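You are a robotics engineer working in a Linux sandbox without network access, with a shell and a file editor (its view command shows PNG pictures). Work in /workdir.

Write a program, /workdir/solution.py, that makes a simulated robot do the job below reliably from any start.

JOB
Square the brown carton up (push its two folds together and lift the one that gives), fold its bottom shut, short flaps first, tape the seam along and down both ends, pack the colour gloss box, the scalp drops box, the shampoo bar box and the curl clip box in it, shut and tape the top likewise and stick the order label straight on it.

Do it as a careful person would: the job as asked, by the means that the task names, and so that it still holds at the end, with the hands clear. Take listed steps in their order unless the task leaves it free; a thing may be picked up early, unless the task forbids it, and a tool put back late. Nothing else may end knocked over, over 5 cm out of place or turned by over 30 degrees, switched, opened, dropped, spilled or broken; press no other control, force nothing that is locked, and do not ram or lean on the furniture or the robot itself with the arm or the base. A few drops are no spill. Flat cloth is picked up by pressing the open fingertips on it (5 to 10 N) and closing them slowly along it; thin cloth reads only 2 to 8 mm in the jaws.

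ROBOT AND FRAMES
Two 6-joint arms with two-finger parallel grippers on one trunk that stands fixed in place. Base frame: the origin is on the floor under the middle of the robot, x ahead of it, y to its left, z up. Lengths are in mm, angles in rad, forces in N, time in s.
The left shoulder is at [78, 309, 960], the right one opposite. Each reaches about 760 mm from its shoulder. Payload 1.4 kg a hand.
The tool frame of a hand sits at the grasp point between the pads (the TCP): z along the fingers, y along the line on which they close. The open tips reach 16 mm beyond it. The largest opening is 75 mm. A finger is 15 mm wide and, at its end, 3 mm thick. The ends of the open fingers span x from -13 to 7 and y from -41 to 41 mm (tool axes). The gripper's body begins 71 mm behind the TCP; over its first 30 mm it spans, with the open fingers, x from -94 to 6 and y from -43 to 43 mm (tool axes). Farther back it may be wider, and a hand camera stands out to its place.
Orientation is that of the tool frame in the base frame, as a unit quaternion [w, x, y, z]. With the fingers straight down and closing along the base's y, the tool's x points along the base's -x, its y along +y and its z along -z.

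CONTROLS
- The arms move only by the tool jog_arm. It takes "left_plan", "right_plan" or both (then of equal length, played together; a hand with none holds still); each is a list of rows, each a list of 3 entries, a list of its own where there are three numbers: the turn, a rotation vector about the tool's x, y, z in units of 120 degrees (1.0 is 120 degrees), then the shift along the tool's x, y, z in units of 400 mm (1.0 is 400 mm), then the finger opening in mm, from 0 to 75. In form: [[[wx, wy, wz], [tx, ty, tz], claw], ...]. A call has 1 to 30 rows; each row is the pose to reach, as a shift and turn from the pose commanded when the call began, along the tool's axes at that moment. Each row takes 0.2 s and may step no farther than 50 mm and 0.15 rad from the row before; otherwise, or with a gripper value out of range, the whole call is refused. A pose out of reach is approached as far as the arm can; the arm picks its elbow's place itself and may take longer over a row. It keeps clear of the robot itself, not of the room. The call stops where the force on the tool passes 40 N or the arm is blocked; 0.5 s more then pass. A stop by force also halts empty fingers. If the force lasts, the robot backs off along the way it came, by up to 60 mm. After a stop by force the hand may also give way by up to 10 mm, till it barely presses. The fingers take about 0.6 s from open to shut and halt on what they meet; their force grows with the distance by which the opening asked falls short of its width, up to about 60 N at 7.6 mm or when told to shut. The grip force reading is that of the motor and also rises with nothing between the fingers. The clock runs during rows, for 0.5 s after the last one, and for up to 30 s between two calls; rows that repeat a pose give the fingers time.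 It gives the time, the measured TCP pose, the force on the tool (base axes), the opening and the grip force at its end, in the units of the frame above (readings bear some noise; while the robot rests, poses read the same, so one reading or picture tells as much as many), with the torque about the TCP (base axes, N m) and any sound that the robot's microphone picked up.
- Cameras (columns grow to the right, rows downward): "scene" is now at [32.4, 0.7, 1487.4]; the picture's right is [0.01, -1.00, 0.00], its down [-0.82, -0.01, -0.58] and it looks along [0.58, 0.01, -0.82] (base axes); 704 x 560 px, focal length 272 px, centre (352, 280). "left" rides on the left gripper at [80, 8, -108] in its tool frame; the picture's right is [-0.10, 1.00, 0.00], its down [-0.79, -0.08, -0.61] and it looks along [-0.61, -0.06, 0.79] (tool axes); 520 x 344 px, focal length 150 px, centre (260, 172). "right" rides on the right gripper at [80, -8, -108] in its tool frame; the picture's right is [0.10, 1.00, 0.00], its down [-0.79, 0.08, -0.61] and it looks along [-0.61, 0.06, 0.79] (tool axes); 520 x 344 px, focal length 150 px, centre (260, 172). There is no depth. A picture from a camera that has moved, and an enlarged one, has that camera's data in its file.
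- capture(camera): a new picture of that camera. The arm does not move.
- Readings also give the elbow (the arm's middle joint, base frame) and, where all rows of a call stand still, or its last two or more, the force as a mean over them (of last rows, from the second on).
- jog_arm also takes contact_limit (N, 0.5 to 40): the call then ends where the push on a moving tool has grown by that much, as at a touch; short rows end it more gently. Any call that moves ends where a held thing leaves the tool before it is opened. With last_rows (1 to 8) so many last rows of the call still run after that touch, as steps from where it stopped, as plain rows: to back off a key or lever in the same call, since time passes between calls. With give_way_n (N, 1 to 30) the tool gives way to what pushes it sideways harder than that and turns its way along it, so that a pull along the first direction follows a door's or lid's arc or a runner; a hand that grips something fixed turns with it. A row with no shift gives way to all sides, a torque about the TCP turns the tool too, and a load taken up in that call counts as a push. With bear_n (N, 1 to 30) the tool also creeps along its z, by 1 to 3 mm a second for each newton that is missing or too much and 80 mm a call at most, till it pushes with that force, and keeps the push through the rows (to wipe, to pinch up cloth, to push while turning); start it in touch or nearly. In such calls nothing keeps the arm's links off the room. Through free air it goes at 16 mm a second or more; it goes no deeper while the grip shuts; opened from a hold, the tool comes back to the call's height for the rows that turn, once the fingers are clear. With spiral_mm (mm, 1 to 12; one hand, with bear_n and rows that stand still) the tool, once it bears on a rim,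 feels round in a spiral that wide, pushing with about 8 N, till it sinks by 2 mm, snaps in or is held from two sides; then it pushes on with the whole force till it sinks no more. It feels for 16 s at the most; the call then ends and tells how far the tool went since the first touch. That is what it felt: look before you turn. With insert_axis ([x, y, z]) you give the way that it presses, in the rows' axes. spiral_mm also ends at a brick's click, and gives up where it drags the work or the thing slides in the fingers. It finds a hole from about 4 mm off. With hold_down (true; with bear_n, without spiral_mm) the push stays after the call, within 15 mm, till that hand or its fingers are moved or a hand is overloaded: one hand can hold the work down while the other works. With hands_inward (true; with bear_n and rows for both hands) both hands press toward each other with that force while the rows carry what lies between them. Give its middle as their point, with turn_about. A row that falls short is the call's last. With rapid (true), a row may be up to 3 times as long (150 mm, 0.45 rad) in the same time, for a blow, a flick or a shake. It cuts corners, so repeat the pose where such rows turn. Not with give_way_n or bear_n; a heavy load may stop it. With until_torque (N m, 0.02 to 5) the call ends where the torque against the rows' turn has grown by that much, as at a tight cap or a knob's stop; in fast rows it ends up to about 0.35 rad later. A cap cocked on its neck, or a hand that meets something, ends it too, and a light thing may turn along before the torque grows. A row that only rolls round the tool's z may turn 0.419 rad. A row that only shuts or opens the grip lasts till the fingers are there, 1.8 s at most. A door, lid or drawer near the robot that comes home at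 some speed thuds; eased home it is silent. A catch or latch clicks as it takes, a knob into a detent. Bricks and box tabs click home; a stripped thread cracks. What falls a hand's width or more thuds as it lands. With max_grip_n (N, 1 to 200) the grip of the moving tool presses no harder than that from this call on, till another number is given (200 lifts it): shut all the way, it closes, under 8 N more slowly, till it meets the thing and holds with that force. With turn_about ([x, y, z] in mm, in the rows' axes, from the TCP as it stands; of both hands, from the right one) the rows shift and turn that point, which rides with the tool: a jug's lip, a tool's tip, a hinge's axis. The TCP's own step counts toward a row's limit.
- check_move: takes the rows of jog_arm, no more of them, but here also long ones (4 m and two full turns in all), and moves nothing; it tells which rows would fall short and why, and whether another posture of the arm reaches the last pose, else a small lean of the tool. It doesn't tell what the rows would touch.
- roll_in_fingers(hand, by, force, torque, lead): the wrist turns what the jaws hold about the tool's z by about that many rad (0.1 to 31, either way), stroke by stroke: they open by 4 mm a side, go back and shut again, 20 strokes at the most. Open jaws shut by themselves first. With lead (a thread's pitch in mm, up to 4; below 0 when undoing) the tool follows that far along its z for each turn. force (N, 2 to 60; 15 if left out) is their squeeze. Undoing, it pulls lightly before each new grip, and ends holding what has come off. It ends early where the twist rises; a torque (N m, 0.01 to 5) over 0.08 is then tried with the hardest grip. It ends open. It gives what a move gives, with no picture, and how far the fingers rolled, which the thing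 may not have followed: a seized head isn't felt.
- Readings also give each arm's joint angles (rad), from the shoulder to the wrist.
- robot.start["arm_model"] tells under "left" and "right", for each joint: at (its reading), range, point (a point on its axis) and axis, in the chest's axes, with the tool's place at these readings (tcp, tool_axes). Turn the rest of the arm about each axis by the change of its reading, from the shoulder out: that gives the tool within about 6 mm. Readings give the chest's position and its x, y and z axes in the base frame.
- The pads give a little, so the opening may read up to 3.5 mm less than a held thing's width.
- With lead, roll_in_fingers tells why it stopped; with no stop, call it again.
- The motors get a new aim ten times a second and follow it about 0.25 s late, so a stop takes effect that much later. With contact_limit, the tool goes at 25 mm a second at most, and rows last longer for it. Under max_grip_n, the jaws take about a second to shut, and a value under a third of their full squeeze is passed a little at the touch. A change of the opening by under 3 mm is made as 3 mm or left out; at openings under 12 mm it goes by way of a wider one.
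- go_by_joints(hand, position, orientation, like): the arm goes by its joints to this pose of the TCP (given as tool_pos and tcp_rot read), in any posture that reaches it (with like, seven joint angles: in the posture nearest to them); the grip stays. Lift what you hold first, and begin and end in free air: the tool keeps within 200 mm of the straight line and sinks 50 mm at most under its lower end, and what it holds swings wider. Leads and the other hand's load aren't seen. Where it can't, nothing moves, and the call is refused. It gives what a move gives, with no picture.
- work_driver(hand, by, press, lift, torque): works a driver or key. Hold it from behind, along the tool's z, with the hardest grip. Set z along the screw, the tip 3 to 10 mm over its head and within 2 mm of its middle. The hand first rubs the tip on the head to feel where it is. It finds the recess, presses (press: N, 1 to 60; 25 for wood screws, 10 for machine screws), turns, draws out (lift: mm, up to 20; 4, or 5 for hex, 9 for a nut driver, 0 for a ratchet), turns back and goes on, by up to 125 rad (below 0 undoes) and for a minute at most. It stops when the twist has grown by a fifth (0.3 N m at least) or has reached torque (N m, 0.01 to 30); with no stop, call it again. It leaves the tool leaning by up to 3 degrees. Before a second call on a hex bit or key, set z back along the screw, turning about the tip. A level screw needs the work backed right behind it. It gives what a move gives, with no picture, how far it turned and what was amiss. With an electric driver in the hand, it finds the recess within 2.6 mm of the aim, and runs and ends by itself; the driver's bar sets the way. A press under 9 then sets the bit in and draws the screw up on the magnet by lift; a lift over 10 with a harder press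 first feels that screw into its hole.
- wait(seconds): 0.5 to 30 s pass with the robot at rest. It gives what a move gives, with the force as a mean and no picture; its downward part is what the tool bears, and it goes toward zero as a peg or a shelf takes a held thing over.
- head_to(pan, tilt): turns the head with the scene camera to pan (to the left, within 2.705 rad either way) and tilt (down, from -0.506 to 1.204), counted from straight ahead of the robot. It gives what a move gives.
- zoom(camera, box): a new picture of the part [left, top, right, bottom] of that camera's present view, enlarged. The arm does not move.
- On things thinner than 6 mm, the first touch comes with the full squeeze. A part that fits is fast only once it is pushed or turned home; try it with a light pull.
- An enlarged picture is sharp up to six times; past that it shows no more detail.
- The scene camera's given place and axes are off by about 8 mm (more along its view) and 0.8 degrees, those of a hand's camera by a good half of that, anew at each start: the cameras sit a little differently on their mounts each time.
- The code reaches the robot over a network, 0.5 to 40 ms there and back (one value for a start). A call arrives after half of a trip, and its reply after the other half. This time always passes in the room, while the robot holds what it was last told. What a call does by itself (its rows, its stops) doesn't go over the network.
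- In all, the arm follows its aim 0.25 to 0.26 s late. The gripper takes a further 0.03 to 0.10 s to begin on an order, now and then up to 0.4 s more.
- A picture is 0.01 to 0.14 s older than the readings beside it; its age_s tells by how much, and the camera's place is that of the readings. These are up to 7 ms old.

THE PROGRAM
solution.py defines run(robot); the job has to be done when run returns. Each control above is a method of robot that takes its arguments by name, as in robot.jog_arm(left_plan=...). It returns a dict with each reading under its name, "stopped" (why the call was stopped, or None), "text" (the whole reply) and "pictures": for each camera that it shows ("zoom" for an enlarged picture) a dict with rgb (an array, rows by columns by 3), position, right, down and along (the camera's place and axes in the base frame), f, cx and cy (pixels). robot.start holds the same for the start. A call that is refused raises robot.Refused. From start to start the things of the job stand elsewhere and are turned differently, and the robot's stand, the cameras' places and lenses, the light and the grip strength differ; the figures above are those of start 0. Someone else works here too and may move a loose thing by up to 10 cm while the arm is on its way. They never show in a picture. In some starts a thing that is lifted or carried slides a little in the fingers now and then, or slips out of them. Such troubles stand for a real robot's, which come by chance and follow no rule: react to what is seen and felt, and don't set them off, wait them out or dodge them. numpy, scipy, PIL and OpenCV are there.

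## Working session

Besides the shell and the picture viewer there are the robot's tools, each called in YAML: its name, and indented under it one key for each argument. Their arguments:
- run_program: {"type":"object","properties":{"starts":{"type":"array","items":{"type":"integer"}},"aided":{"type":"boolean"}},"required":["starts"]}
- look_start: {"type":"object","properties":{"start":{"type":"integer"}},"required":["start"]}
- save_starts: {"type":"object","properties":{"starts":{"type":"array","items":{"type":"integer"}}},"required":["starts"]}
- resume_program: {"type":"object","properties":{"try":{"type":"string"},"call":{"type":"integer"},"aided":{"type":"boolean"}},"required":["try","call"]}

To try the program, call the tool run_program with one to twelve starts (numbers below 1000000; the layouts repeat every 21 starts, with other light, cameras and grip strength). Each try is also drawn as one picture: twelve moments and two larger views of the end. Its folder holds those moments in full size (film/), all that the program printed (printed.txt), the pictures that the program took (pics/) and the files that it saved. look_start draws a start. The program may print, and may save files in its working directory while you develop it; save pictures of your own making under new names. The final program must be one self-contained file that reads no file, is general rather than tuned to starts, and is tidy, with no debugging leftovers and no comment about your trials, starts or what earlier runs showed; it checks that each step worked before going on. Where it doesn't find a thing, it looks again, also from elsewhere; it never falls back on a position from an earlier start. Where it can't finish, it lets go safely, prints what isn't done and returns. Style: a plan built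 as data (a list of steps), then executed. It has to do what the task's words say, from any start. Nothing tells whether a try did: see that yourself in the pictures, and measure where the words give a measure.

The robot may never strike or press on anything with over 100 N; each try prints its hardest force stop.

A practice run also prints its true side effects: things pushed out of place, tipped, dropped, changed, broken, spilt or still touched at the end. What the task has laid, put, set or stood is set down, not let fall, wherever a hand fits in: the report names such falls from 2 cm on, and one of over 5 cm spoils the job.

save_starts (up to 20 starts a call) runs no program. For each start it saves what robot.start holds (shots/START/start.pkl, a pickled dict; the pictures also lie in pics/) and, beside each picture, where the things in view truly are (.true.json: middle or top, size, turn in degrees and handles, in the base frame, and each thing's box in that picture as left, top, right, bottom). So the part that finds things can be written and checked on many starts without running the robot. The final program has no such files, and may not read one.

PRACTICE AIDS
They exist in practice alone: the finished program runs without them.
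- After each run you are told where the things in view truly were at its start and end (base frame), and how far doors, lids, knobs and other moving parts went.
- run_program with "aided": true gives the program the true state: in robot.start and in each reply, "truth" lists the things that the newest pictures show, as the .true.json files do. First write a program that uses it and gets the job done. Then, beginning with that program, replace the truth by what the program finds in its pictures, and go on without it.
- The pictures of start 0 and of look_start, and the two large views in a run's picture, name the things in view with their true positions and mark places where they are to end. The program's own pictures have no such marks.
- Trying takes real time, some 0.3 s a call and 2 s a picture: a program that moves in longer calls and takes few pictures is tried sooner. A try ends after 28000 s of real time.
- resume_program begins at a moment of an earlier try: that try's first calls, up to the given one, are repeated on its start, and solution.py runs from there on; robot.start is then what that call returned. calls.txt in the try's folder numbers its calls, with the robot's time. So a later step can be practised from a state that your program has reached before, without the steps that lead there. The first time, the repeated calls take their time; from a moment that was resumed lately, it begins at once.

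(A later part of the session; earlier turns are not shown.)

```bash
cd /workdir; cat /tmp/all.txt; for s in 39 43 44; do echo "--- $s"; tail -5 runs/090_start$s/printed.txt; tail -4 runs/090_start$s/calls.txt | cut -c1-200; tail -5 runs/090_start$s/out.txt | cut -c1-200; done
```

```text
3 8 carries 4 warn == gunback done #731 t=1526.8 cpu=0.3
10 9 carries 5 warn == gunback done #778 t=1614.1 cpu=0.3
0 9 carries 0 warn == gunback done #784 t=1611.7 cpu=0.3
1 8 carries 0 warn == gunback done #742 t=1559.3 cpu=0.3
2 8 carries 6 warn == gunback done #735 t=1545.2 cpu=0.3
4 8 carries 4 warn == gunback done #749 t=1590.8 cpu=0.3
5 9 carries 2 warn == gunback done #764 t=1608.9 cpu=0.3
6 10 carries 3 warn == gunback done #769 t=1618.4 cpu=0.3
7 8 carries 4 warn == gunback done #734 t=1536.5 cpu=0.3
8 8 carries 4 warn == gunback done #745 t=1566.4 cpu=0.3
9 10 carries 3 warn == gunback done #770 t=1605.3 cpu=0.2
11 9 carries 2 warn == gunback done #791 t=1652.2 cpu=0.3
12 7 carries 5 warn == gunback done #723 t=1517.2 cpu=0.2
13 10 carries 1 warn == gunback done #788 t=1657.5 cpu=0.2
14 9 carries 2 warn == gunback done #855 t=1601.2 cpu=0.2
15 8 carries 5 warn == gunback done #836 t=1549.5 cpu=0.3
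16 9 carries 1 warn == gunback done #858 t=1578.3 cpu=0.3
17 8 carries 3 warn == gunback done #848 t=1590.1 cpu=0.3
18 8 carries 0 warn == gunback done #831 t=1545.0 cpu=0.3
19 9 carries 3 warn == gunback done #887 t=1661.4 cpu=0.2
--- 39
255 486.3 s jog_arm
256 487.0 s go_by_joints
257 487.7 s go_by_joints
258 487.7 s zoom
  trace 10 f=3.5 lag=12 l a=90 e=[-12.  -3.  20.] r a=90 e=[-10.  -5.  -8.]
  trace 10 f=3.5 lag=12 l a=90 e=[-12.  -3.  20.] r a=90 e=[-10.  -5.  -8.]
  trace 10 f=3.5 lag=12 l a=90 e=[-12.  -3.  20.] r a=90 e=[-10.  -5.  -8.]
  trace 10 f=3.5 lag=13 l a=90 e=[-12.  -3.  20.] r a=90 e=[-10.  -5.  -7.]
  trace 10 f=3.5 lag=12 l a=90 e=[-12.  -3.  20.] r a=90 e=[-10.  -6.  -7.]
--- 43
short: no way to stand the carton up
216 463.6 s jog_arm
217 464.4 s go_by_joints
218 465.1 s go_by_joints
219 465.1 s zoom
  TRUE  #200 [454.  -98.5 865.4] psi=83.2 ang=90.5  up=[ 0.5 -2. ] n=3
== stand done #200 t=409.7 cpu=32.1
  seen #205 [ 597.1 -126.6  864. ] psi=89.5 ang=90.5  s=[0.35, 0.35, 0.44, 0.34] moved=[ 0. -0.] -0.0
  TRUE  #205 [454.  -98.5 865.4] psi=83.2 ang=90.5  up=[ 0.5 -1.9] n=3
MISHAP short no way to stand the carton up # 205
--- 44
262 507.3 s jog_arm
263 508.1 s go_by_joints
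264 508.8 s go_by_joints
265 508.9 s zoom
  trace 14 f=3.5 lag=6 l a=126 e=[-9. 24. 11.] r a=126 e=[ 16. -12.  26.]
  trace 14 f=3.5 lag=5 l a=126 e=[-8. 25. 11.] r a=126 e=[ 16. -13.  25.]
  trace 15 f=3.5 lag=8 l a=135 e=[-5. 26. 22.] r a=135 e=[ 18. -14.  32.]
  trace 15 f=3.5 lag=6 l a=135 e=[-7. 26. 20.] r a=135 e=[ 18. -14.  32.]
  ??  #253 r e=[ 13.5 -11.5  17.6] p=[ 455.2 -219.7  924.2] q=[0.21, 0.33, 1.66, 0.95, 1.31, -1.51] dq=[ 1.   2.2  0.4  1.6 -2.4 -0.5] cmd=[ 0.7  0.3 -0.5  2.9 -3.4 -1.3] apart=47 trunk=171
```

```bash
cd /workdir && for s in 35 37; do echo "--- $s"; awk '/^== stand/{f=1} f' runs/090_start$s/out.txt | cut -c1-190 | head -60; done
```

```text
--- 35
== stand done #292 t=581.6 cpu=7.9
  seen #293 [ 428.3 -148.1  864. ] psi=105.6 ang=85.8  s=[0.47, 0.47] moved=[0. 0.] 0.0
  TRUE  #293 [ 438.9 -150.   864. ] psi=105.5 ang=85.9  up=[0. 0.] n=11
aim 0.66 [('l', np.float64(0.68), [0.08, -0.4, -0.91], [-0.18, 0.9, -0.41]), ('r', 0.66, [0.06, 0.22, -0.97], [0.24, -0.95, -0.2])]
aim 0.66 [('l', np.float64(0.68), [0.08, -0.4, -0.91], [-0.18, 0.9, -0.41]), ('r', 0.66, [0.06, 0.22, -0.97], [0.24, -0.95, -0.2])]
fold {'left': (('left', -1), 0.0), 'right': (('right', -1), 0.0)}
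  seen #300 [ 428.3 -148.1  864. ] psi=105.6 ang=85.8  s=[0.47, 0.46] moved=[0. 0.] 0.0
  TRUE  #300 [ 439. -150.  864.] psi=105.5 ang=85.9  up=[0. 0.] n=11
  near #303 t=605.0 l tip=[392.  -22.9 952.3] e=[-3.1  2.2 -1.9] re=[ 0.1  0.5 -0.1] w=38.4
  near #303 t=605.0 r tip=[ 460.9 -271.4  956. ] e=[-1.2  0.7  0.1] re=[ 0.1  0.3 -0.1] w=37.9
  trace 1 f=1.0 lag=2 l a=9 e=[0. 2. 2.] r a=9 e=[ 1.  0. -0.]
  trace 2 f=1.1 lag=-12 l a=18 e=[-5. -1. -2.] r a=18 e=[-1. 12. -0.]
  trace 3 f=0.6 lag=-3 l a=27 e=[ 1. -0.  0.] r a=27 e=[1. 5. 3.]
  trace 4 f=0.5 lag=2 l a=36 e=[ 2.  2. -3.] r a=36 e=[4. 3. 5.]
  trace 5 f=0.6 lag=5 l a=45 e=[-2.  2.  0.] r a=45 e=[5. 1. 5.]
  trace 6 f=0.8 lag=3 l a=54 e=[-3.  4. -3.] r a=54 e=[4. 1. 4.]
  trace 7 f=0.9 lag=-3 l a=63 e=[-4.  4. -5.] r a=63 e=[-1.  1. -1.]
  trace 8 f=0.8 lag=-2 l a=72 e=[-3.  6. -4.] r a=72 e=[ 0. -2. -1.]
  trace 9 f=0.7 lag=1 l a=81 e=[-2.  7. -2.] r a=81 e=[ 0. -3.  1.]
  trace 10 f=0.7 lag=4 l a=90 e=[-2.  8. -2.] r a=90 e=[ 3. -1.  6.]
  trace 11 f=0.9 lag=4 l a=99 e=[-2.  7.  1.] r a=99 e=[ 6. -5.  5.]
  trace 12 f=1.0 lag=3 l a=108 e=[-2. 12.  3.] r a=108 e=[13. -7.  8.]
  trace 13 f=1.1 lag=16 l a=117 e=[-4. 13. 12.] r a=117 e=[17. -4. 16.]
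  trace 13 f=1.8 lag=15 l a=117 e=[-3. 13. 12.] r a=117 e=[17. -5. 16.]
  trace 13 f=2.4 lag=3 l a=117 e=[-6. 18.  4.] r a=117 e=[ 17. -10.  16.]
  trace 14 f=2.5 lag=6 l a=126 e=[-8. 22. 14.] r a=126 e=[ 20. -12.  22.]
  trace 14 f=2.8 lag=7 l a=126 e=[-7. 21. 14.] r a=126 e=[ 19. -12.  21.]
  trace 14 f=3.0 lag=7 l a=126 e=[-8. 21. 14.] r a=126 e=[ 19. -12.  22.]
  trace 14 f=3.3 lag=8 l a=126 e=[-7. 21. 14.] r a=126 e=[ 19. -12.  22.]
  trace 14 f=3.5 lag=6 l a=126 e=[-7. 22. 14.] r a=126 e=[ 18. -12.  21.]
  trace 14 f=3.5 lag=6 l a=126 e=[-7. 22. 14.] r a=126 e=[ 18. -12.  21.]
  trace 14 f=3.5 lag=6 l a=126 e=[-7. 22. 14.] r a=126 e=[ 18. -12.  21.]
  trace 14 f=3.5 lag=5 l a=126 e=[-7. 22. 14.] r a=126 e=[ 18. -12.  21.]
  trace 15 f=3.5 lag=7 l a=135 e=[-5. 26. 24.] r a=135 e=[ 19. -14.  30.]
  trace 15 f=3.5 lag=4 l a=135 e=[-6. 27. 22.] r a=135 e=[ 19. -14.  30.]
  seen #351 [ 622.9 -145.6  864. ] psi=19.4 ang=82.7 rb=81 bb=32 lb=81 s=[0.19, 0.25, 0.27, 0.25, 0.27, 0.25, 0.33, 0.34, 0.34, 0.34, 0.28, 0.37, 0.38, 0.35, 0.37, 0.27, 0.46, 0.49, 0.48, 0.
  TRUE  #351 [ 405.5 -133.7  864. ] psi=-172.9 ang=37.1  up=[ 0. -0.] n=11
== short done #351 t=744.7 cpu=152.7
  seen #359 [ 948.4 -131.5  864. ] psi=89.5 ang=83.2 rb=81 bb=32 lb=81 s=[0.22, 0.29, 0.28, 0.29, 0.3, 0.3, 0.54, 0.36, 0.54, 0.54] moved=[325.5  14.1] 70.1
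  TRUE  #359 [ 405.6 -134.   864. ] psi=-173.1 ang=37.1  up=[-0. -0.] n=5
MISHAP long no way to turn the carton # 359
  seen #372 [ 943.  -131.1  864. ] psi=89.6 ang=82.7 fb=2 rb=81 bb=32 lb=81 s=[0.4, 0.38, 0.23, 0.41, 0.24] moved=[-5.4  0.3] 0.2
  TRUE  #372 [ 405.6 -134.   864. ] psi=-173.1 ang=37.1  up=[-0. -0.] n=5
MISHAP long no way to turn the carton # 372
  seen #385 [ 942.8 -128.4  864. ] psi=89.6 ang=83.2 fb=2 rb=81 bb=32 lb=81 s=[0.39, 0.36, 0.25, 0.35, 0.25] moved=[-0.2  2.7] -0.0
  TRUE  #385 [ 405.6 -134.   864. ] psi=-173.1 ang=37.1  up=[-0. -0.] n=5
MISHAP long no way to turn the carton # 385
  seen #402 [ 945.4 -128.1  864. ] psi=88.7 ang=83.3 fb=2 rb=81 bb=31 lb=81 s=[0.0, 0.35, 0.24, 0.36, 0.24, 0.54, 0.58, 0.3, 0.56, 0.28] moved=[2.6 0.4] -0.9
  TRUE  #402 [ 405.6 -134.   864. ] psi=-173.1 ang=37.1  up=[-0. -0.] n=5
MISHAP long no way to turn the carton # 402
--- 37
== stand done #282 t=526.9 cpu=6.9
  seen #283 [ 416.9 -116.4  864. ] psi=104.4 ang=79.9  s=[0.44, 0.44] moved=[-0.6  1.1] -1.2
  TRUE  #283 [ 424.7 -111.   864. ] psi=105.1 ang=81.2  up=[-0.1 -0. ] n=11
aim 0.73 [('l', np.float64(0.73), [-0.07, -0.35, -0.94], [-0.13, 0.93, -0.34]), ('r', np.float64(0.73), [0.07, 0.35, -0.94], [0.13, -0.93, -0.34])]
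aim 0.73 [('l', np.float64(0.73), [-0.07, -0.35, -0.94], [-0.13, 0.93, -0.34]), ('r', np.float64(0.73), [0.07, 0.35, -0.94], [0.13, -0.93, -0.34])]
fold {'left': (('left', -1), 0.0), 'right': (('right', -1), 0.0)}
  seen #290 [ 417.5 -116.   864. ] psi=105.0 ang=79.2  s=[0.43, 0.43] moved=[0.7 0.4] 0.7
  TRUE  #290 [ 424.6 -111.   864. ] psi=105.1 ang=81.2  up=[-0. -0.] n=11
  near #293 t=549.5 l tip=[384.6   8.2 958.8] e=[-2.4  0.4  3.9] re=[-0.4  0.1 -0.1] w=38.5
  near #293 t=549.5 r tip=[ 446.  -239.5  951.1] e=[-1.9  0.4 -3.7] re=[-0.   0.6  0.1] w=38.0
  ?? near #293 l e=[-2.4  0.4  3.9] p=[385.5  17.8 971.6] q=[0.58, 0.36, 1.49, 0.96, 1.01, -0.8] dq=[ 0.   0.6 -0.1 -0.4  0.4 -0.1] cmd=[ 0.3 -1.6  0.5 -1.1 -0.9  0.7] apart=207 trunk=159
  trace 1 f=1.0 lag=-3 l a=9 e=[ 1. -3.  1.] r a=9 e=[-0.  0. -0.]
  trace 2 f=0.9 lag=-8 l a=18 e=[ 1. -6.  1.] r a=18 e=[-2.  2. -2.]
  trace 3 f=0.6 lag=-4 l a=27 e=[ 2. -4.  1.] r a=27 e=[-1.  1.  0.]
  trace 4 f=0.5 lag=1 l a=36 e=[2. 0. 1.] r a=36 e=[ 1. -1. -0.]
  trace 5 f=0.6 lag=5 l a=45 e=[-2.  3.  1.] r a=45 e=[ 2. -1.  2.]
  trace 6 f=0.8 lag=2 l a=54 e=[-4.  5. -3.] r a=54 e=[ 3. -2.  1.]
  trace 7 f=0.8 lag=-2 l a=63 e=[-4.  5. -4.] r a=63 e=[ 4. -2. -3.]
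  trace 8 f=0.7 lag=5 l a=72 e=[-5.  7.  2.] r a=72 e=[ 7. -4. -1.]
  trace 9 f=0.9 lag=-18 l a=81 e=[ -4.   9. -11.] r a=81 e=[ 1. -2. -9.]
  trace 10 f=0.5 lag=-8 l a=90 e=[-2.  8. -3.] r a=90 e=[-1. -3. -5.]
  trace 11 f=0.5 lag=-3 l a=99 e=[-3.  4. -0.] r a=99 e=[-0. -2. -2.]
  trace 12 f=0.5 lag=6 l a=108 e=[-3.  7.  7.] r a=108 e=[ 4. -5.  3.]
  trace 13 f=0.7 lag=16 l a=117 e=[-3.  8. 16.] r a=117 e=[ 9. -2.  8.]
  trace 13 f=1.4 lag=9 l a=117 e=[-4. 10. 13.] r a=117 e=[ 8. -7.  6.]
  trace 13 f=1.8 lag=10 l a=117 e=[-5. 10. 13.] r a=117 e=[ 8. -6.  7.]
  trace 13 f=2.2 lag=10 l a=117 e=[-4.  9. 13.] r a=117 e=[ 8. -7.  7.]
  trace 13 f=2.6 lag=-2 l a=117 e=[-6. 14.  9.] r a=117 e=[  9. -14.   3.]
  trace 14 f=2.5 lag=5 l a=126 e=[-8. 19. 19.] r a=126 e=[ 10. -11.  10.]
  trace 15 f=2.7 lag=6 l a=135 e=[-8. 24. 26.] r a=135 e=[ 12. -10.  18.]
  trace 15 f=3.0 lag=4 l a=135 e=[-7. 25. 24.] r a=135 e=[ 12. -11.  19.]
  trace 16 f=3.1 lag=-8 l a=144 e=[-4. 23. 30.] r a=144 e=[ 15. -22.  20.]
  ??  #316 r e=[ 10.2 -22.3   6. ] p=[ 453.  -203.8  906.1] q=[0.22, 0.35, 1.73, 0.85, 1.22, -1.38] dq=[ 1.6  0.7  0.6  0.1 -4.5 -0.8] cmd=[ 1.  -1.  -0.5  1.6 -5.6 -0.3] apart=55 trunk=173
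  seen #337 [618.1 -16.1 864. ] psi=94.3 ang=81.5 fb=-3 rb=86 lb=86 s=[0.15, 0.23, 0.25, 0.28, 0.28, 0.21, 0.32, 0.33, 0.34, 0.34, 0.13, 0.44, 0.47, 0.44, 0.44, 0.33, 0.48, 0.49, 0.49, 0.47]
  TRUE  #337 [ 446.2 -157.3  864. ] psi=176.9 ang=42.0  up=[0. 0.] n=11
== short done #337 t=686.0 cpu=157.3
  seen #354 [ 946.9 -257.1  864. ] psi=90.9 ang=81.3 fb=10 rb=86 bb=22 lb=86 s=[0.34, 0.26, 0.26, 0.28, 0.28, 0.36, 0.34, 0.32, 0.29, 0.0, 0.31, 0.29, 0.27, 0.3, 0.33, 0.45, 0.5, 0.62, 0.62,
  TRUE  #354 [ 446.3 -157.2  864. ] psi=176.8 ang=42.0  up=[-0. -0.] n=11
MISHAP long no way to turn the carton # 354
  seen #376 [ 938.7 -253.9  864. ] psi=93.2 ang=81.8 fb=10 rb=86 bb=29 lb=86 s=[0.0, 0.22, 0.1, 0.22, 0.1, 0.0, 0.24, 0.23, 0.24, 0.23, 0.47, 0.39, 0.41, 0.39, 0.41] moved=[-8.3  3.1] 2.3
  TRUE  #376 [ 446.4 -157.   864. ] psi=177.0 ang=42.0  up=[-0. -0.] n=7
MISHAP long no way to turn the carton # 376
  seen #390 [ 860.7 -250.5  864. ] psi=89.4 ang=86.2 fb=63 rb=86 bb=30 lb=86 s=[0.0, 0.42, 0.22, 0.42, 0.22] moved=[-77.9   3.4] -3.8
  TRUE  #390 [ 433.8 -144.1  885.4] psi=168.5 ang=86.2  up=[-12.8 -10.6] n=3
MISHAP long no way to turn the carton # 390
  seen #403 [ 860.9 -250.   864. ] psi=89.6 ang=86.4 fb=68 rb=86 bb=30 lb=86 s=[0.43, 0.44, 0.44, 0.24, 0.24] moved=[0.1 0.5] 0.2
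  TRUE  #403 [ 433.7 -144.1  885.4] psi=168.5 ang=86.4  up=[-12.9 -10.6] n=3
MISHAP long no way to turn the carton # 403
```

View /workdir/runs/090_start35/film.png

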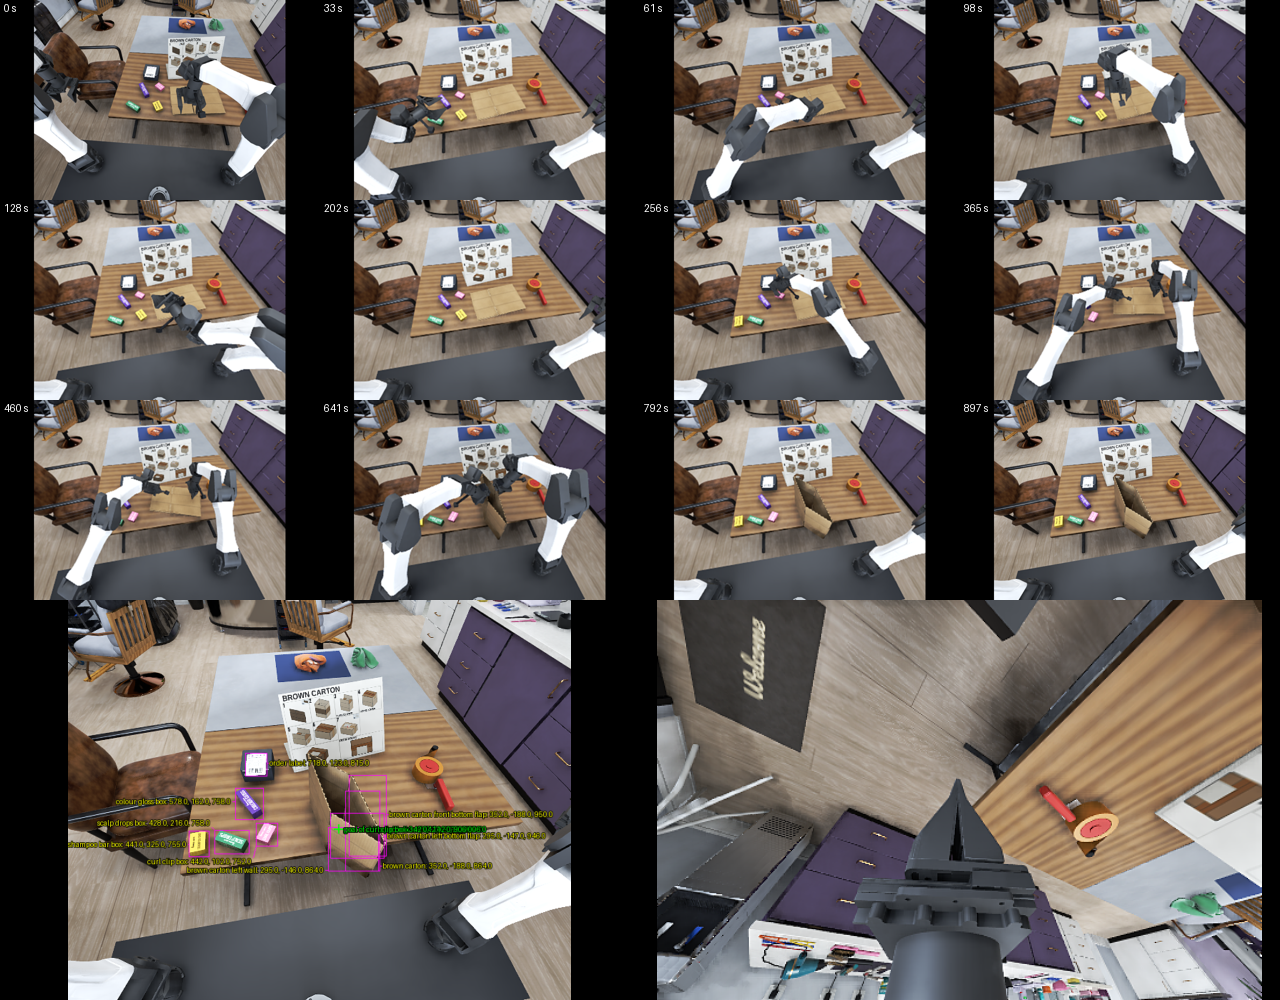

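```bash
cd /workdir && cat src/70_carton.py
```

```text
# ---------------------------------------------------------------- squaring and turning the carton

WORK_YAW = 105.0
# The right fingertip's way: its angle and radius about the lower layer's right crease, the hand's tilt, its push and its height.
ARC = [(0, 142, 25, 2, -6), (6, 141, 25, 3), (13, 141, 32, 3), (21, 141, 45, 3),
       (30, 135, None, 3), (42, 125, None, 3), (60, 120, None, 1), (80, 120, None, 1), (100, 120, None, 1)]


class Squaring:
    """The hands' places for squaring a flat carton: the left one pins the ledge by which the lower layer's flap
    stands out, and so holds the left fold, while the right one pushes the right fold toward it and lifts it."""

    def __init__(self, flat):
        self.along = along = unit(level(flat.along))
        self.away = away = np.cross(along, EZ)
        left_fold, self.hinge = (level(crease) + TABLE * EZ for crease in flat.creases()[:2])
        self.ledge = left_fold - 115 * along - (HEIGHT / 2 + FLAP) * away
        self.pin = frame(0.75 * away - 0.4 * along - EZ, y=away)
        self.slant = frame(0.3 * away + 0.7 * along - 0.7 * EZ, x=-away)

    def pinning(self, depth, height, force=ZERO):
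        return tip_at(self.ledge + depth * self.away + height * EZ, self.pin, force=force)

    def pushing(self, angle, radius, tilt=None, push=0.0, height=0.0):
        R = self.slant if tilt is None else frame(sin(tilt) * self.along - cos(tilt) * EZ, x=-self.away)
        point = self.hinge + radius * (sin(angle) * EZ - cos(angle) * self.along) + height * EZ
        return tip_at(point, R, force=push * (self.along + EZ / 3))


def squaring_eases(job, flat):
    plan, around, loose = Squaring(flat), job.solids("carton"), job.solids("carton", "table")
    yield (plan.ledge[0] - job.top()[0, 0]) / 20
    yield from job.body.eases("right", [(way, around) for way in (plan.pushing(0, 166, 25), plan.pushing(21, 141, 45), plan.pushing(137, 110))])
    yield from job.body.eases("left", [(plan.pinning(-8, 4), around)])
    yield from (clearance(flat.sheared(angle).solids(), loose) / 10 for angle in (2, 135))


def lay_ready(job):
    """Slide the flat carton to where it can be squared and bent past square without touching anything."""
    for _ in range(4):
        start = measure(job)
        if least(squaring_eases(job, start)) > 0.55:
            return
        options = [(norm(shift[:2]) / 400 + abs(yaw - start.yaw) / 200, start.placed(*start.centre[:2] + shift, yaw))
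                   for shift in grid((-60, 121, 10), (-90, 121, 10)) for yaw in range(75, 111, 5)]
        goal, ease = best_of(options, lambda flat: squaring_eases(job, flat))
        log('lay', place_of(start), '->', place_of(goal), round(ease, 2))
        if ease < least(squaring_eases(job, start)) + 0.15:
            break
        course = [start.placed(*place_of(start) + f * (place_of(goal) - place_of(start))) for f in np.linspace(0, 1, 5)]
        drag(job, "carton", {hand: [there.shell.at(115 * side, 3, 0) for there in course] for hand, side in SIDE.items()}, 6)
        job.carton = goal
    feasible((None, least(squaring_eases(job, measure(job)))), "square the carton")


def pin_ledge(job, plan, height):
    """Feel for the table, go at this height above it up to the upper layer's edge and press down; gives how high the fingertip then rests."""
    body = job.body
    body.move(plan.pinning(-8, 15), step=8, exact=1)
    body.move(plan.pinning(-8, 0, -2 * EZ), step=2, hold=2, tag='table')
    table = body.left.tip[2] - TABLE
    for depth in (-8, -3, 1, 5, 8):
        body.move(plan.pinning(depth, table + height), exact=3)
    body.move(plan.pinning(8, table + 3, 2 * plan.away - 12 * EZ), hold=2, tag='press')
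    return body.left.tip[2] - TABLE - table


def lift_fold(job, plan, first):
    """Push the right fold toward the pinned one and lift it, from this point of its arc on; whether it gives."""
    body, start = job.body, job.carton
    if first == 0:
        body.move(right=plan.pushing(0, 166, 25, height=15), step=8, exact=1)
        body.move(right=plan.pushing(0, 166, 25, height=-6), step=3, hold=2)
    body.move(right=plan.pushing(*ARC[first]), step=4, hold=2, tag='touch')
    if first == 0 and (body.right.goal.p - body.right.p) @ plan.along < 3:
        return False
    if first < 3:
        body.move(right=[plan.pushing(*point) for point in ARC[first + 1:4]], step=3, turn=2, hold=1, tag='lift')
        job.carton = start.sheared(22)
        if glimpse(job, start, shear=6).angle < 10:
            job.carton = start
            return False
    body.move(right=[plan.pushing(*point) for point in ARC[max(first, 4):]], step=8, turn=3)
    return True


def square_up(job):
    """Open the carton and bend it past square, so that its creases spring back to square. The ledge is narrow, and may take some tries."""
    body, height = job.body, 6.0
    for _ in range(6):
        if measure(job, *(job.carton.sheared(angle) for angle in (2, 20, 40, 60, 80, 95)), shear=8).angle < 12:
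            lay_ready(job)
        start = job.carton
        if start.angle > 80:
            return
        plan = Squaring(start)
        first = max((k for k, point in enumerate(ARC) if point[0] < start.angle - 12), default=0)
        angle, _, tilt = ARC[first][:3]
        ready = plan.pushing(angle, 166 + 14 * (first > 0), tilt, height=35 * (first < 2))
        job.travel(left=plan.pinning(-12, 35), right=ready)
        rest = pin_ledge(job, plan, height)
        if 1.5 < rest < 7.5 and lift_fold(job, plan, first):
            body.move(right=[plan.pushing(120, 112), plan.pushing(137, 110)], step=8, hold=2, tag='over')
            job.carton, ready = start.sheared(88), plan.pushing(60, 150)
            body.wait(7)
            body.move(right=[plan.pushing(angle, 110) for angle in (120, 100, 80, 60)], step=12)
        else:
            log('MISS', round(rest, 1), height)
            height += 0.8 * np.sign(4 - rest)
        body.move([plan.pinning(8, 18), plan.pinning(-35, 30)], ready, step=10)
    raise Failed("the carton does not open")


def on_flap(flap, hold, grip, off=0):
    """The jaws on a flap, or drawn so far off it: so far along it, slanted so much in its plane, and with the camera to this side."""
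    shift, slant, side = hold
    along, normal, out = flap.axes.T
    return Way(flap.at(shift, 0, 10 + off), frame(sin(slant) * along - cos(slant) * out, y=side * normal), grip, ZERO, ZERO)


def raising(start, x, y, yaw):
    """The poses through which the lying carton turns up over its far edge, or the standing one slides, to stand at this place."""
    axis, twist, lying, course = unit(level(start.along)), wrap(yaw - start.yaw, 180), start.axes[2, 2] > -0.9, []
    for angle, share, lift in ((0, 0, 0), (15, 0.1, 14), (30, 0.4, 24), (55, 0.8, 30), (78, 1, 26), (90, 1, 16), (90, 1, -3)):
        there = start.put(start.centre[:2] + share * (vec(x, y) - start.centre[:2]), rot(EZ, share * twist) @ rot(axis, lying * angle) @ start.axes)
        course.append(replace(there, centre=there.centre + lift * EZ))
    return [start.folded(["back"], BOTTOM, -15) if lying else start] + course[1:]


def stand_up(job):
    """Take the carton by a flap, which leaves it square, and stand it on the flaps of its top at the work spot."""
    body, start, key = job.body, measure(job, shear=3), ("back", BOTTOM)
    if start.axes[2, 2] < -0.9 and norm(start.centre[:2] - job.work_spot) < 65 and abs(wrap(start.yaw - WORK_YAW, 180)) < 20:
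        return
    around, loose = job.solids("carton"), job.solids("carton", "table")
    options = []
    for dx, dy, yaw in product((0, 20, 40), (0, -20, 20, -40, 40), (WORK_YAW, 95)):
        course = raising(start, *job.work_spot + (dx, dy), yaw)
        room = min(clearance(there.solids(), loose) for there in course[2:]) / 12
        among = [(there.flap(*key), around + [s for s in there.solids() if norm(s.centre - there.flap(*key).centre) > 1]) for there in course]
        options += [((dx + abs(dy)) / 200 + (WORK_YAW - yaw) / 100 + (abs(shift) + abs(slant)) / 500, (hand, (shift, slant, side), course, room, among))
                    for hand, shift, slant, side in product(SIDE, (0, -25, 25, -50, 50), range(-60, 61, 10), (1, -1))]

    def checks(option):
        hand, hold, _, room, among = option
        yield room
        yield from body.eases(hand, [(on_flap(flap, hold, 4), solids) for flap, solids in among[1:-1]])
        yield from body.eases(hand, [(on_flap(flap, hold, 50, back), solids) for flap, solids in (among[0], among[-1]) for back in (0, 52)])

    found = best_of(options, checks)
    hand, hold, course, _, _ = feasible(found, "stand the carton up")
    log('hold', hand, hold, place_of(course[-1]), round(found[1], 2))
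    arm, grasp = body.arms[hand], on_flap(course[0].flap(*key), hold, 0.0)
    round_it = replace(on_flap(start.flap(*key), hold, 50), R=grasp.R)
    job.travel(exact=1, **{hand: round_it.moved(58 * start.flap(*key).axes[:, 2])})
    body.move(**{hand: round_it}, step=15, exact=1)
    body.move(**{hand: grasp}, hold=9, max_grip_n=25, tag='clamped')
    if not 1 < arm.width < 8:
        raise Failed("the flap is not in the fingers")
    body.move(**{hand: [on_flap(there.flap(*key), hold, 0.0) for there in course[1:-1]]}, step=14, turn=5, tag='led')
    body.move(**{hand: on_flap(course[-1].flap(*key), hold, 0.0)}, step=8, turn=4, exact=1, tag='set')
    body.move(**{hand: Way(grip=50.0)}, hold=2, max_grip_n=200)
    body.move(**{hand: arm.goal.moved(55 * EZ)}, step=15)
    job.carton = course[-1].put(course[-1].centre)
    if measure(job, start, shear=3).axes[2, 2] > -0.9:
        raise Failed("the carton has fallen back")


def pinch_spots(carton, axis, point):
    """Spots on the two walls across this axis of the carton, in line with this point, for the hand on either side:
    each one's place and the way into its wall, in the carton's axes."""
    side, spots = np.sign(carton.axes[1, axis]), {}
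    for hand in SIDE:
        wall = max(map(carton.wall, WALLS), key=lambda wall: -side * SIDE[hand] * wall.axes[:, 1] @ carton.axes[:, axis])
        inward = wall.axes[:, 1]
        spots[hand] = (point - ((point - wall.centre) @ inward + BOARD / 2) * inward - carton.centre) @ carton.axes, inward @ carton.axes
    return spots


@dataclass
class Lead:
    """The carton's way through some poses, led by a fingertip on each of two spots that push so hard and weigh on it so much."""
    course: list
    spots: dict
    force: float
    weighs: tuple = (0.0,)

    def touch(self, hand, R, k, push):
        there, (place, way) = self.course[k], self.spots[hand]
        tip = touching(there.shell.at(*place), there.axes @ way, R, push)
        return replace(tip, force=tip.force - self.weighs[min(k, len(self.weighs) - 1)] * EZ) if push > 0 else tip

    def plan(self, job):
        """The tool axes for each hand, and the ease."""
        last, around = len(self.course) - 1, job.solids("carton")
        room = min(clearance(there.solids(), job.solids("carton", "table")) for there in self.course[last // 2:]) / 10
        if room < 0:
            return None, room
        marks = [(0, -25), (last, -25)] + [(k, 0) for k in {0, last // 3, 2 * last // 3, last}]
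        among = [around + self.course[k].solids() for k, _ in marks]
        options = {h: [R for R in downward(72) if min(R[:, 2] @ there.axes @ way for there in self.course) > 0.25] for h, (_, way) in self.spots.items()}
        R, ease = job.aim(lambda h, axes: [(self.touch(h, axes, *mark), solids) for mark, solids in zip(marks, among)], options)
        return R, min(ease, room)

    def run(self, job):
        body, last, R = job.body, len(self.course) - 1, feasible(self.plan(job), "lead the carton")

        def both(stations, push):
            return {h: [self.touch(h, R[h], k, push) for k in stations] for h in SIDE}

        job.travel(**{h: self.touch(h, R[h], 0, -25) for h in SIDE})
        body.move(**both([0], -7), exact=2, tag='near')
        body.move(**both([0], self.force), step=4, hold=1)
        for k in range(1, last + 1, 3):
            body.move(**both(range(k, min(k + 3, last + 1)), self.force), step=10, hold=1)
        body.move(**both([last], 0), step=4)
        body.move(**both([last], -25), step=8)
        job.carton = self.course[-1]


def shoving(start, xy, twist, axis, lift):
    course = [start.placed(*start.centre[:2] + f * (xy - start.centre[:2]), start.yaw + f * twist)
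              for f in np.linspace(0, 1, 4 + int(abs(twist) / 12))]
    course[1:-1] = [replace(there, centre=there.centre + lift * EZ) for there in course[1:-1]]
    return Lead(course, pinch_spots(start, axis, start.centre + 22 * EZ), 4 + len(start.goods) / 4)


def bring(job, xy, yaw, slack=20):
    """Slide and turn the carton to this place, a stroke at a time, each by a pair of walls that face the hands.

    Where it stands well over the table's edge, on which it could catch, it is lifted a little.
    """
    for _ in range(8):
        start = job.carton
        turn = (yaw - start.yaw + 100) % 360 - 100
        if abs(turn) < slack / 3 and norm(xy - start.centre[:2]) < slack:
            return
        options, lift = [], 9 * (job.on_table(start.solids()) < -35)
        for axis in (0, 1):
            line = azimuth(start.axes[:, axis]) % 180
            if abs(start.axes[2, axis]) < 0.1 and 25 < line < 155:
                twists = {float(np.clip(turn, min(limit - line, 0), max(180 - limit - line, 0))) for limit in (32, 42, 52, 62)}
                options += [(abs(turn - twist) / 100 + abs(line + twist / 2 - 90) / 1000, shoving(start, xy, twist, axis, lift))
                            for twist in twists if abs(twist) > 10 or twist == turn]
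        feasible(best_of(options, lambda lead: [lead.plan(job)[1]], 0.6), "turn the carton").run(job)
        measure(job, shear=1)
    raise Failed("the carton does not get to its place")


def seam_way(carton):
    """Along the carton, toward the robot's left."""
    return unit(level(carton.along)) * np.sign(carton.along[1])


def nearest_yaw(carton, yaw):
    return carton.yaw + wrap(yaw - carton.yaw, 180)


def tipping(start):
    """The carton tips away from the robot onto its next face, held by its end walls near their upper far corner."""
    axis = seam_way(start)
    away = np.cross(axis, EZ)

    def extent(carton):
        spread = np.vstack([solid.corners() for solid in carton.solids()])
        return (spread @ away).max(), spread[spread[:, 2] < TABLE + 1.5] @ away

    far, course = extent(start)[0], []
    for angle in (0, 6, 14, 24, 34, 45, 57, 70, 82, 90):
        there = start.put(start.centre[:2], rot(axis, angle) @ start.axes)
        out, feet = extent(there)
        shift = min(far - (feet.max() if angle < 90 else feet.min()), far + 100 - out)
        course.append(replace(there, centre=there.centre + shift * away))
    corner = max(start.wall("left").corners(), key=lambda point: point @ (away + EZ))
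    return Lead(course, pinch_spots(start, 0, corner - 16 * (away + EZ)), 5, (0, 1.5, 1.5, 1.5, 1, 0.5))


def turn_upright(job):
    """Tip the carton over twice, each time from a place with room behind it."""
    for _ in range(4):
        start = measure(job)
        if start.axes[2, 2] > 0.9:
            return
        near = job.top()[0, 0] + 62
        places = [start.placed(x, job.work_spot[1] + dy, nearest_yaw(start, yaw)) for x, dy, yaw in product((max(near, 370), near), (0, -40, 40, -80), (90, 100))]
        options = [(0.1 + 0.01 * k, there) for k, there in enumerate(places)] + [(0, start)]
        there = feasible(best_of(options, lambda there: [tipping(there).plan(job)[1]], 0.6), "tip the carton over")
        bring(job, there.centre[:2], there.yaw, 15)
        before = job.carton
        tipping(before).run(job)
        measure(job, before)
    raise Failed("the carton does not tip over")
```

```bash
cd /workdir && cat src/30_things.py
```

```text
# ---------------------------------------------------------------- the things of the job

TABLE = 740.0
LENGTH, WIDTH, HEIGHT, BOARD, FLAP = 220.0, 150.0, 96.0, 3.5, 76.0
WALLS = ("front", "right", "back", "left")
LONG, SHORT = WALLS[::2], WALLS[1::2]
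BOTTOM, TOP = -1, 1
BOXES = {"colour gloss box": (36, 125, 36), "scalp drops box": (36, 100, 36), "shampoo bar box": (50, 70, 30), "curl clip box": (45, 65, 25)}
LABEL = "order label"
TRUNK = [standing(0, 0, 0, 0, (100, 100, 1550)), standing(10, 0, 832, 0, (304, 864, 29))]


@dataclass
class Carton:
    """Its axes run along the front wall from right to left, from front to back, and from bottom to top.

    The angle between its walls is 2 when it is flat; a flap's angle is 0 in line with its wall and 90 when shut.
    """
    centre: np.ndarray
    axes: np.ndarray
    angle: float = 90.0
    flaps: dict = field(default_factory=lambda: dict.fromkeys(product(WALLS, (BOTTOM, TOP)), 0.0))
    goods: dict = field(default_factory=dict)

    @property
    def shell(self):
        return Solid(self.centre, self.axes, vec(LENGTH, WIDTH, HEIGHT))

    @property
    def along(self):
        return self.axes[:, 0]

    @property
    def yaw(self):
        return azimuth(self.along)

    def creases(self):
        """The middles of the four creases between the walls, from the front wall's left end round."""
        long, short = LENGTH * self.along, WIDTH * (sin(self.angle) * self.axes[:, 1] - cos(self.angle) * self.along)
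        return [self.centre + (i * long + j * short) / 2 for i, j in ((1, -1), (-1, -1), (-1, 1), (1, 1))]

    def wall(self, name):
        """A wall, with its x along it, its y inward and its z toward the top."""
        k = WALLS.index(name)
        a, b = (self.creases() * 2)[k:k + 2]
        axes = frame(self.axes[:, 2], x=a - b)
        return Solid((a + b) / 2 - axes[:, 1] * BOARD / 2, axes, vec(norm(a - b), BOARD, HEIGHT - (0, 8)[k % 2]))

    def hinge(self, name, end):
        """The middle of a flap's crease, the way its wall runs on from there, and the way inward."""
        wall = self.wall(name)
        return wall.at(0, 0, end * wall.size[2] / 2), end * wall.axes[:, 2], wall.axes[:, 1]

    def on_flap(self, name, end, angle, radius, off=0.0):
        """A point so far from a flap's crease and so far off its outer face, with the flap at this angle."""
        point, on, inward = self.hinge(name, end)
        return point + radius * (cos(angle) * on + sin(angle) * inward) + (BOARD / 2 + off) * (sin(angle) * on - cos(angle) * inward)

    def flap(self, name, end):
        wall, point = self.wall(name), self.hinge(name, end)[0]
        middle = self.on_flap(name, end, self.flaps[name, end], FLAP / 2, -BOARD / 2)
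        return Solid(middle, frame(middle - point, x=wall.axes[:, 0]), vec(wall.size[0] - 4, BOARD, FLAP))

    def solids(self):
        return [self.wall(name) for name in WALLS] + [self.flap(*key) for key in self.flaps]

    def holds(self, thing):
        return self.axes[2, 2] > 0.9 and bool((np.abs(self.shell.local(thing).centre[:2]) < self.shell.size[:2] / 2).all())

    def floor(self):
        return min(solid.corners()[:, 2].min() for solid in self.solids())

    def put(self, xy, axes=None, **changes):
        """The same carton at rest on the table somewhere else."""
        there = replace(self, centre=vec(xy[0], xy[1], 0), axes=self.axes if axes is None else axes, **changes)
        return replace(there, centre=there.centre + (TABLE - there.floor()) * EZ)

    def placed(self, x, y, yaw, **changes):
        return self.put((x, y), rot(EZ, yaw - self.yaw) @ self.axes, **changes)

    def folded(self, names, end, angle):
        return replace(self, flaps={**self.flaps, **{(name, end): angle for name in names}})

    def sheared(self, angle):
        """At another angle, with the front wall where it is."""
        there = replace(self, angle=angle)
        return replace(there, centre=self.centre + self.creases()[0] - there.creases()[0])


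# The tape gun, in its own axes: from the handle to the roller, toward the blade's side, and up as it lies.
GUN, GUN_WEIGHT, GUN_MASS_CENTRE = "tape gun", 4.5, vec(18, -2, -2)
HANDLE, ROLL, ROLLER = vec(-50, -17.5, -4), vec(36, 10, -2), vec(141.5, -49.5, -2)
GUN_SPHERES = np.array([(u, -17.5, -2, 18) for u in range(-140, -30, 22)] + [(*(ROLL + 30 * heading(a)), 33) for a in range(0, 360, 60)]
                       + [(141.5, -49.5, n, 13) for n in (-16, 0, 16)] + [(100, -30, -18, 18), (122, -35, -14, 17), (122, -32, 12, 15)])
```

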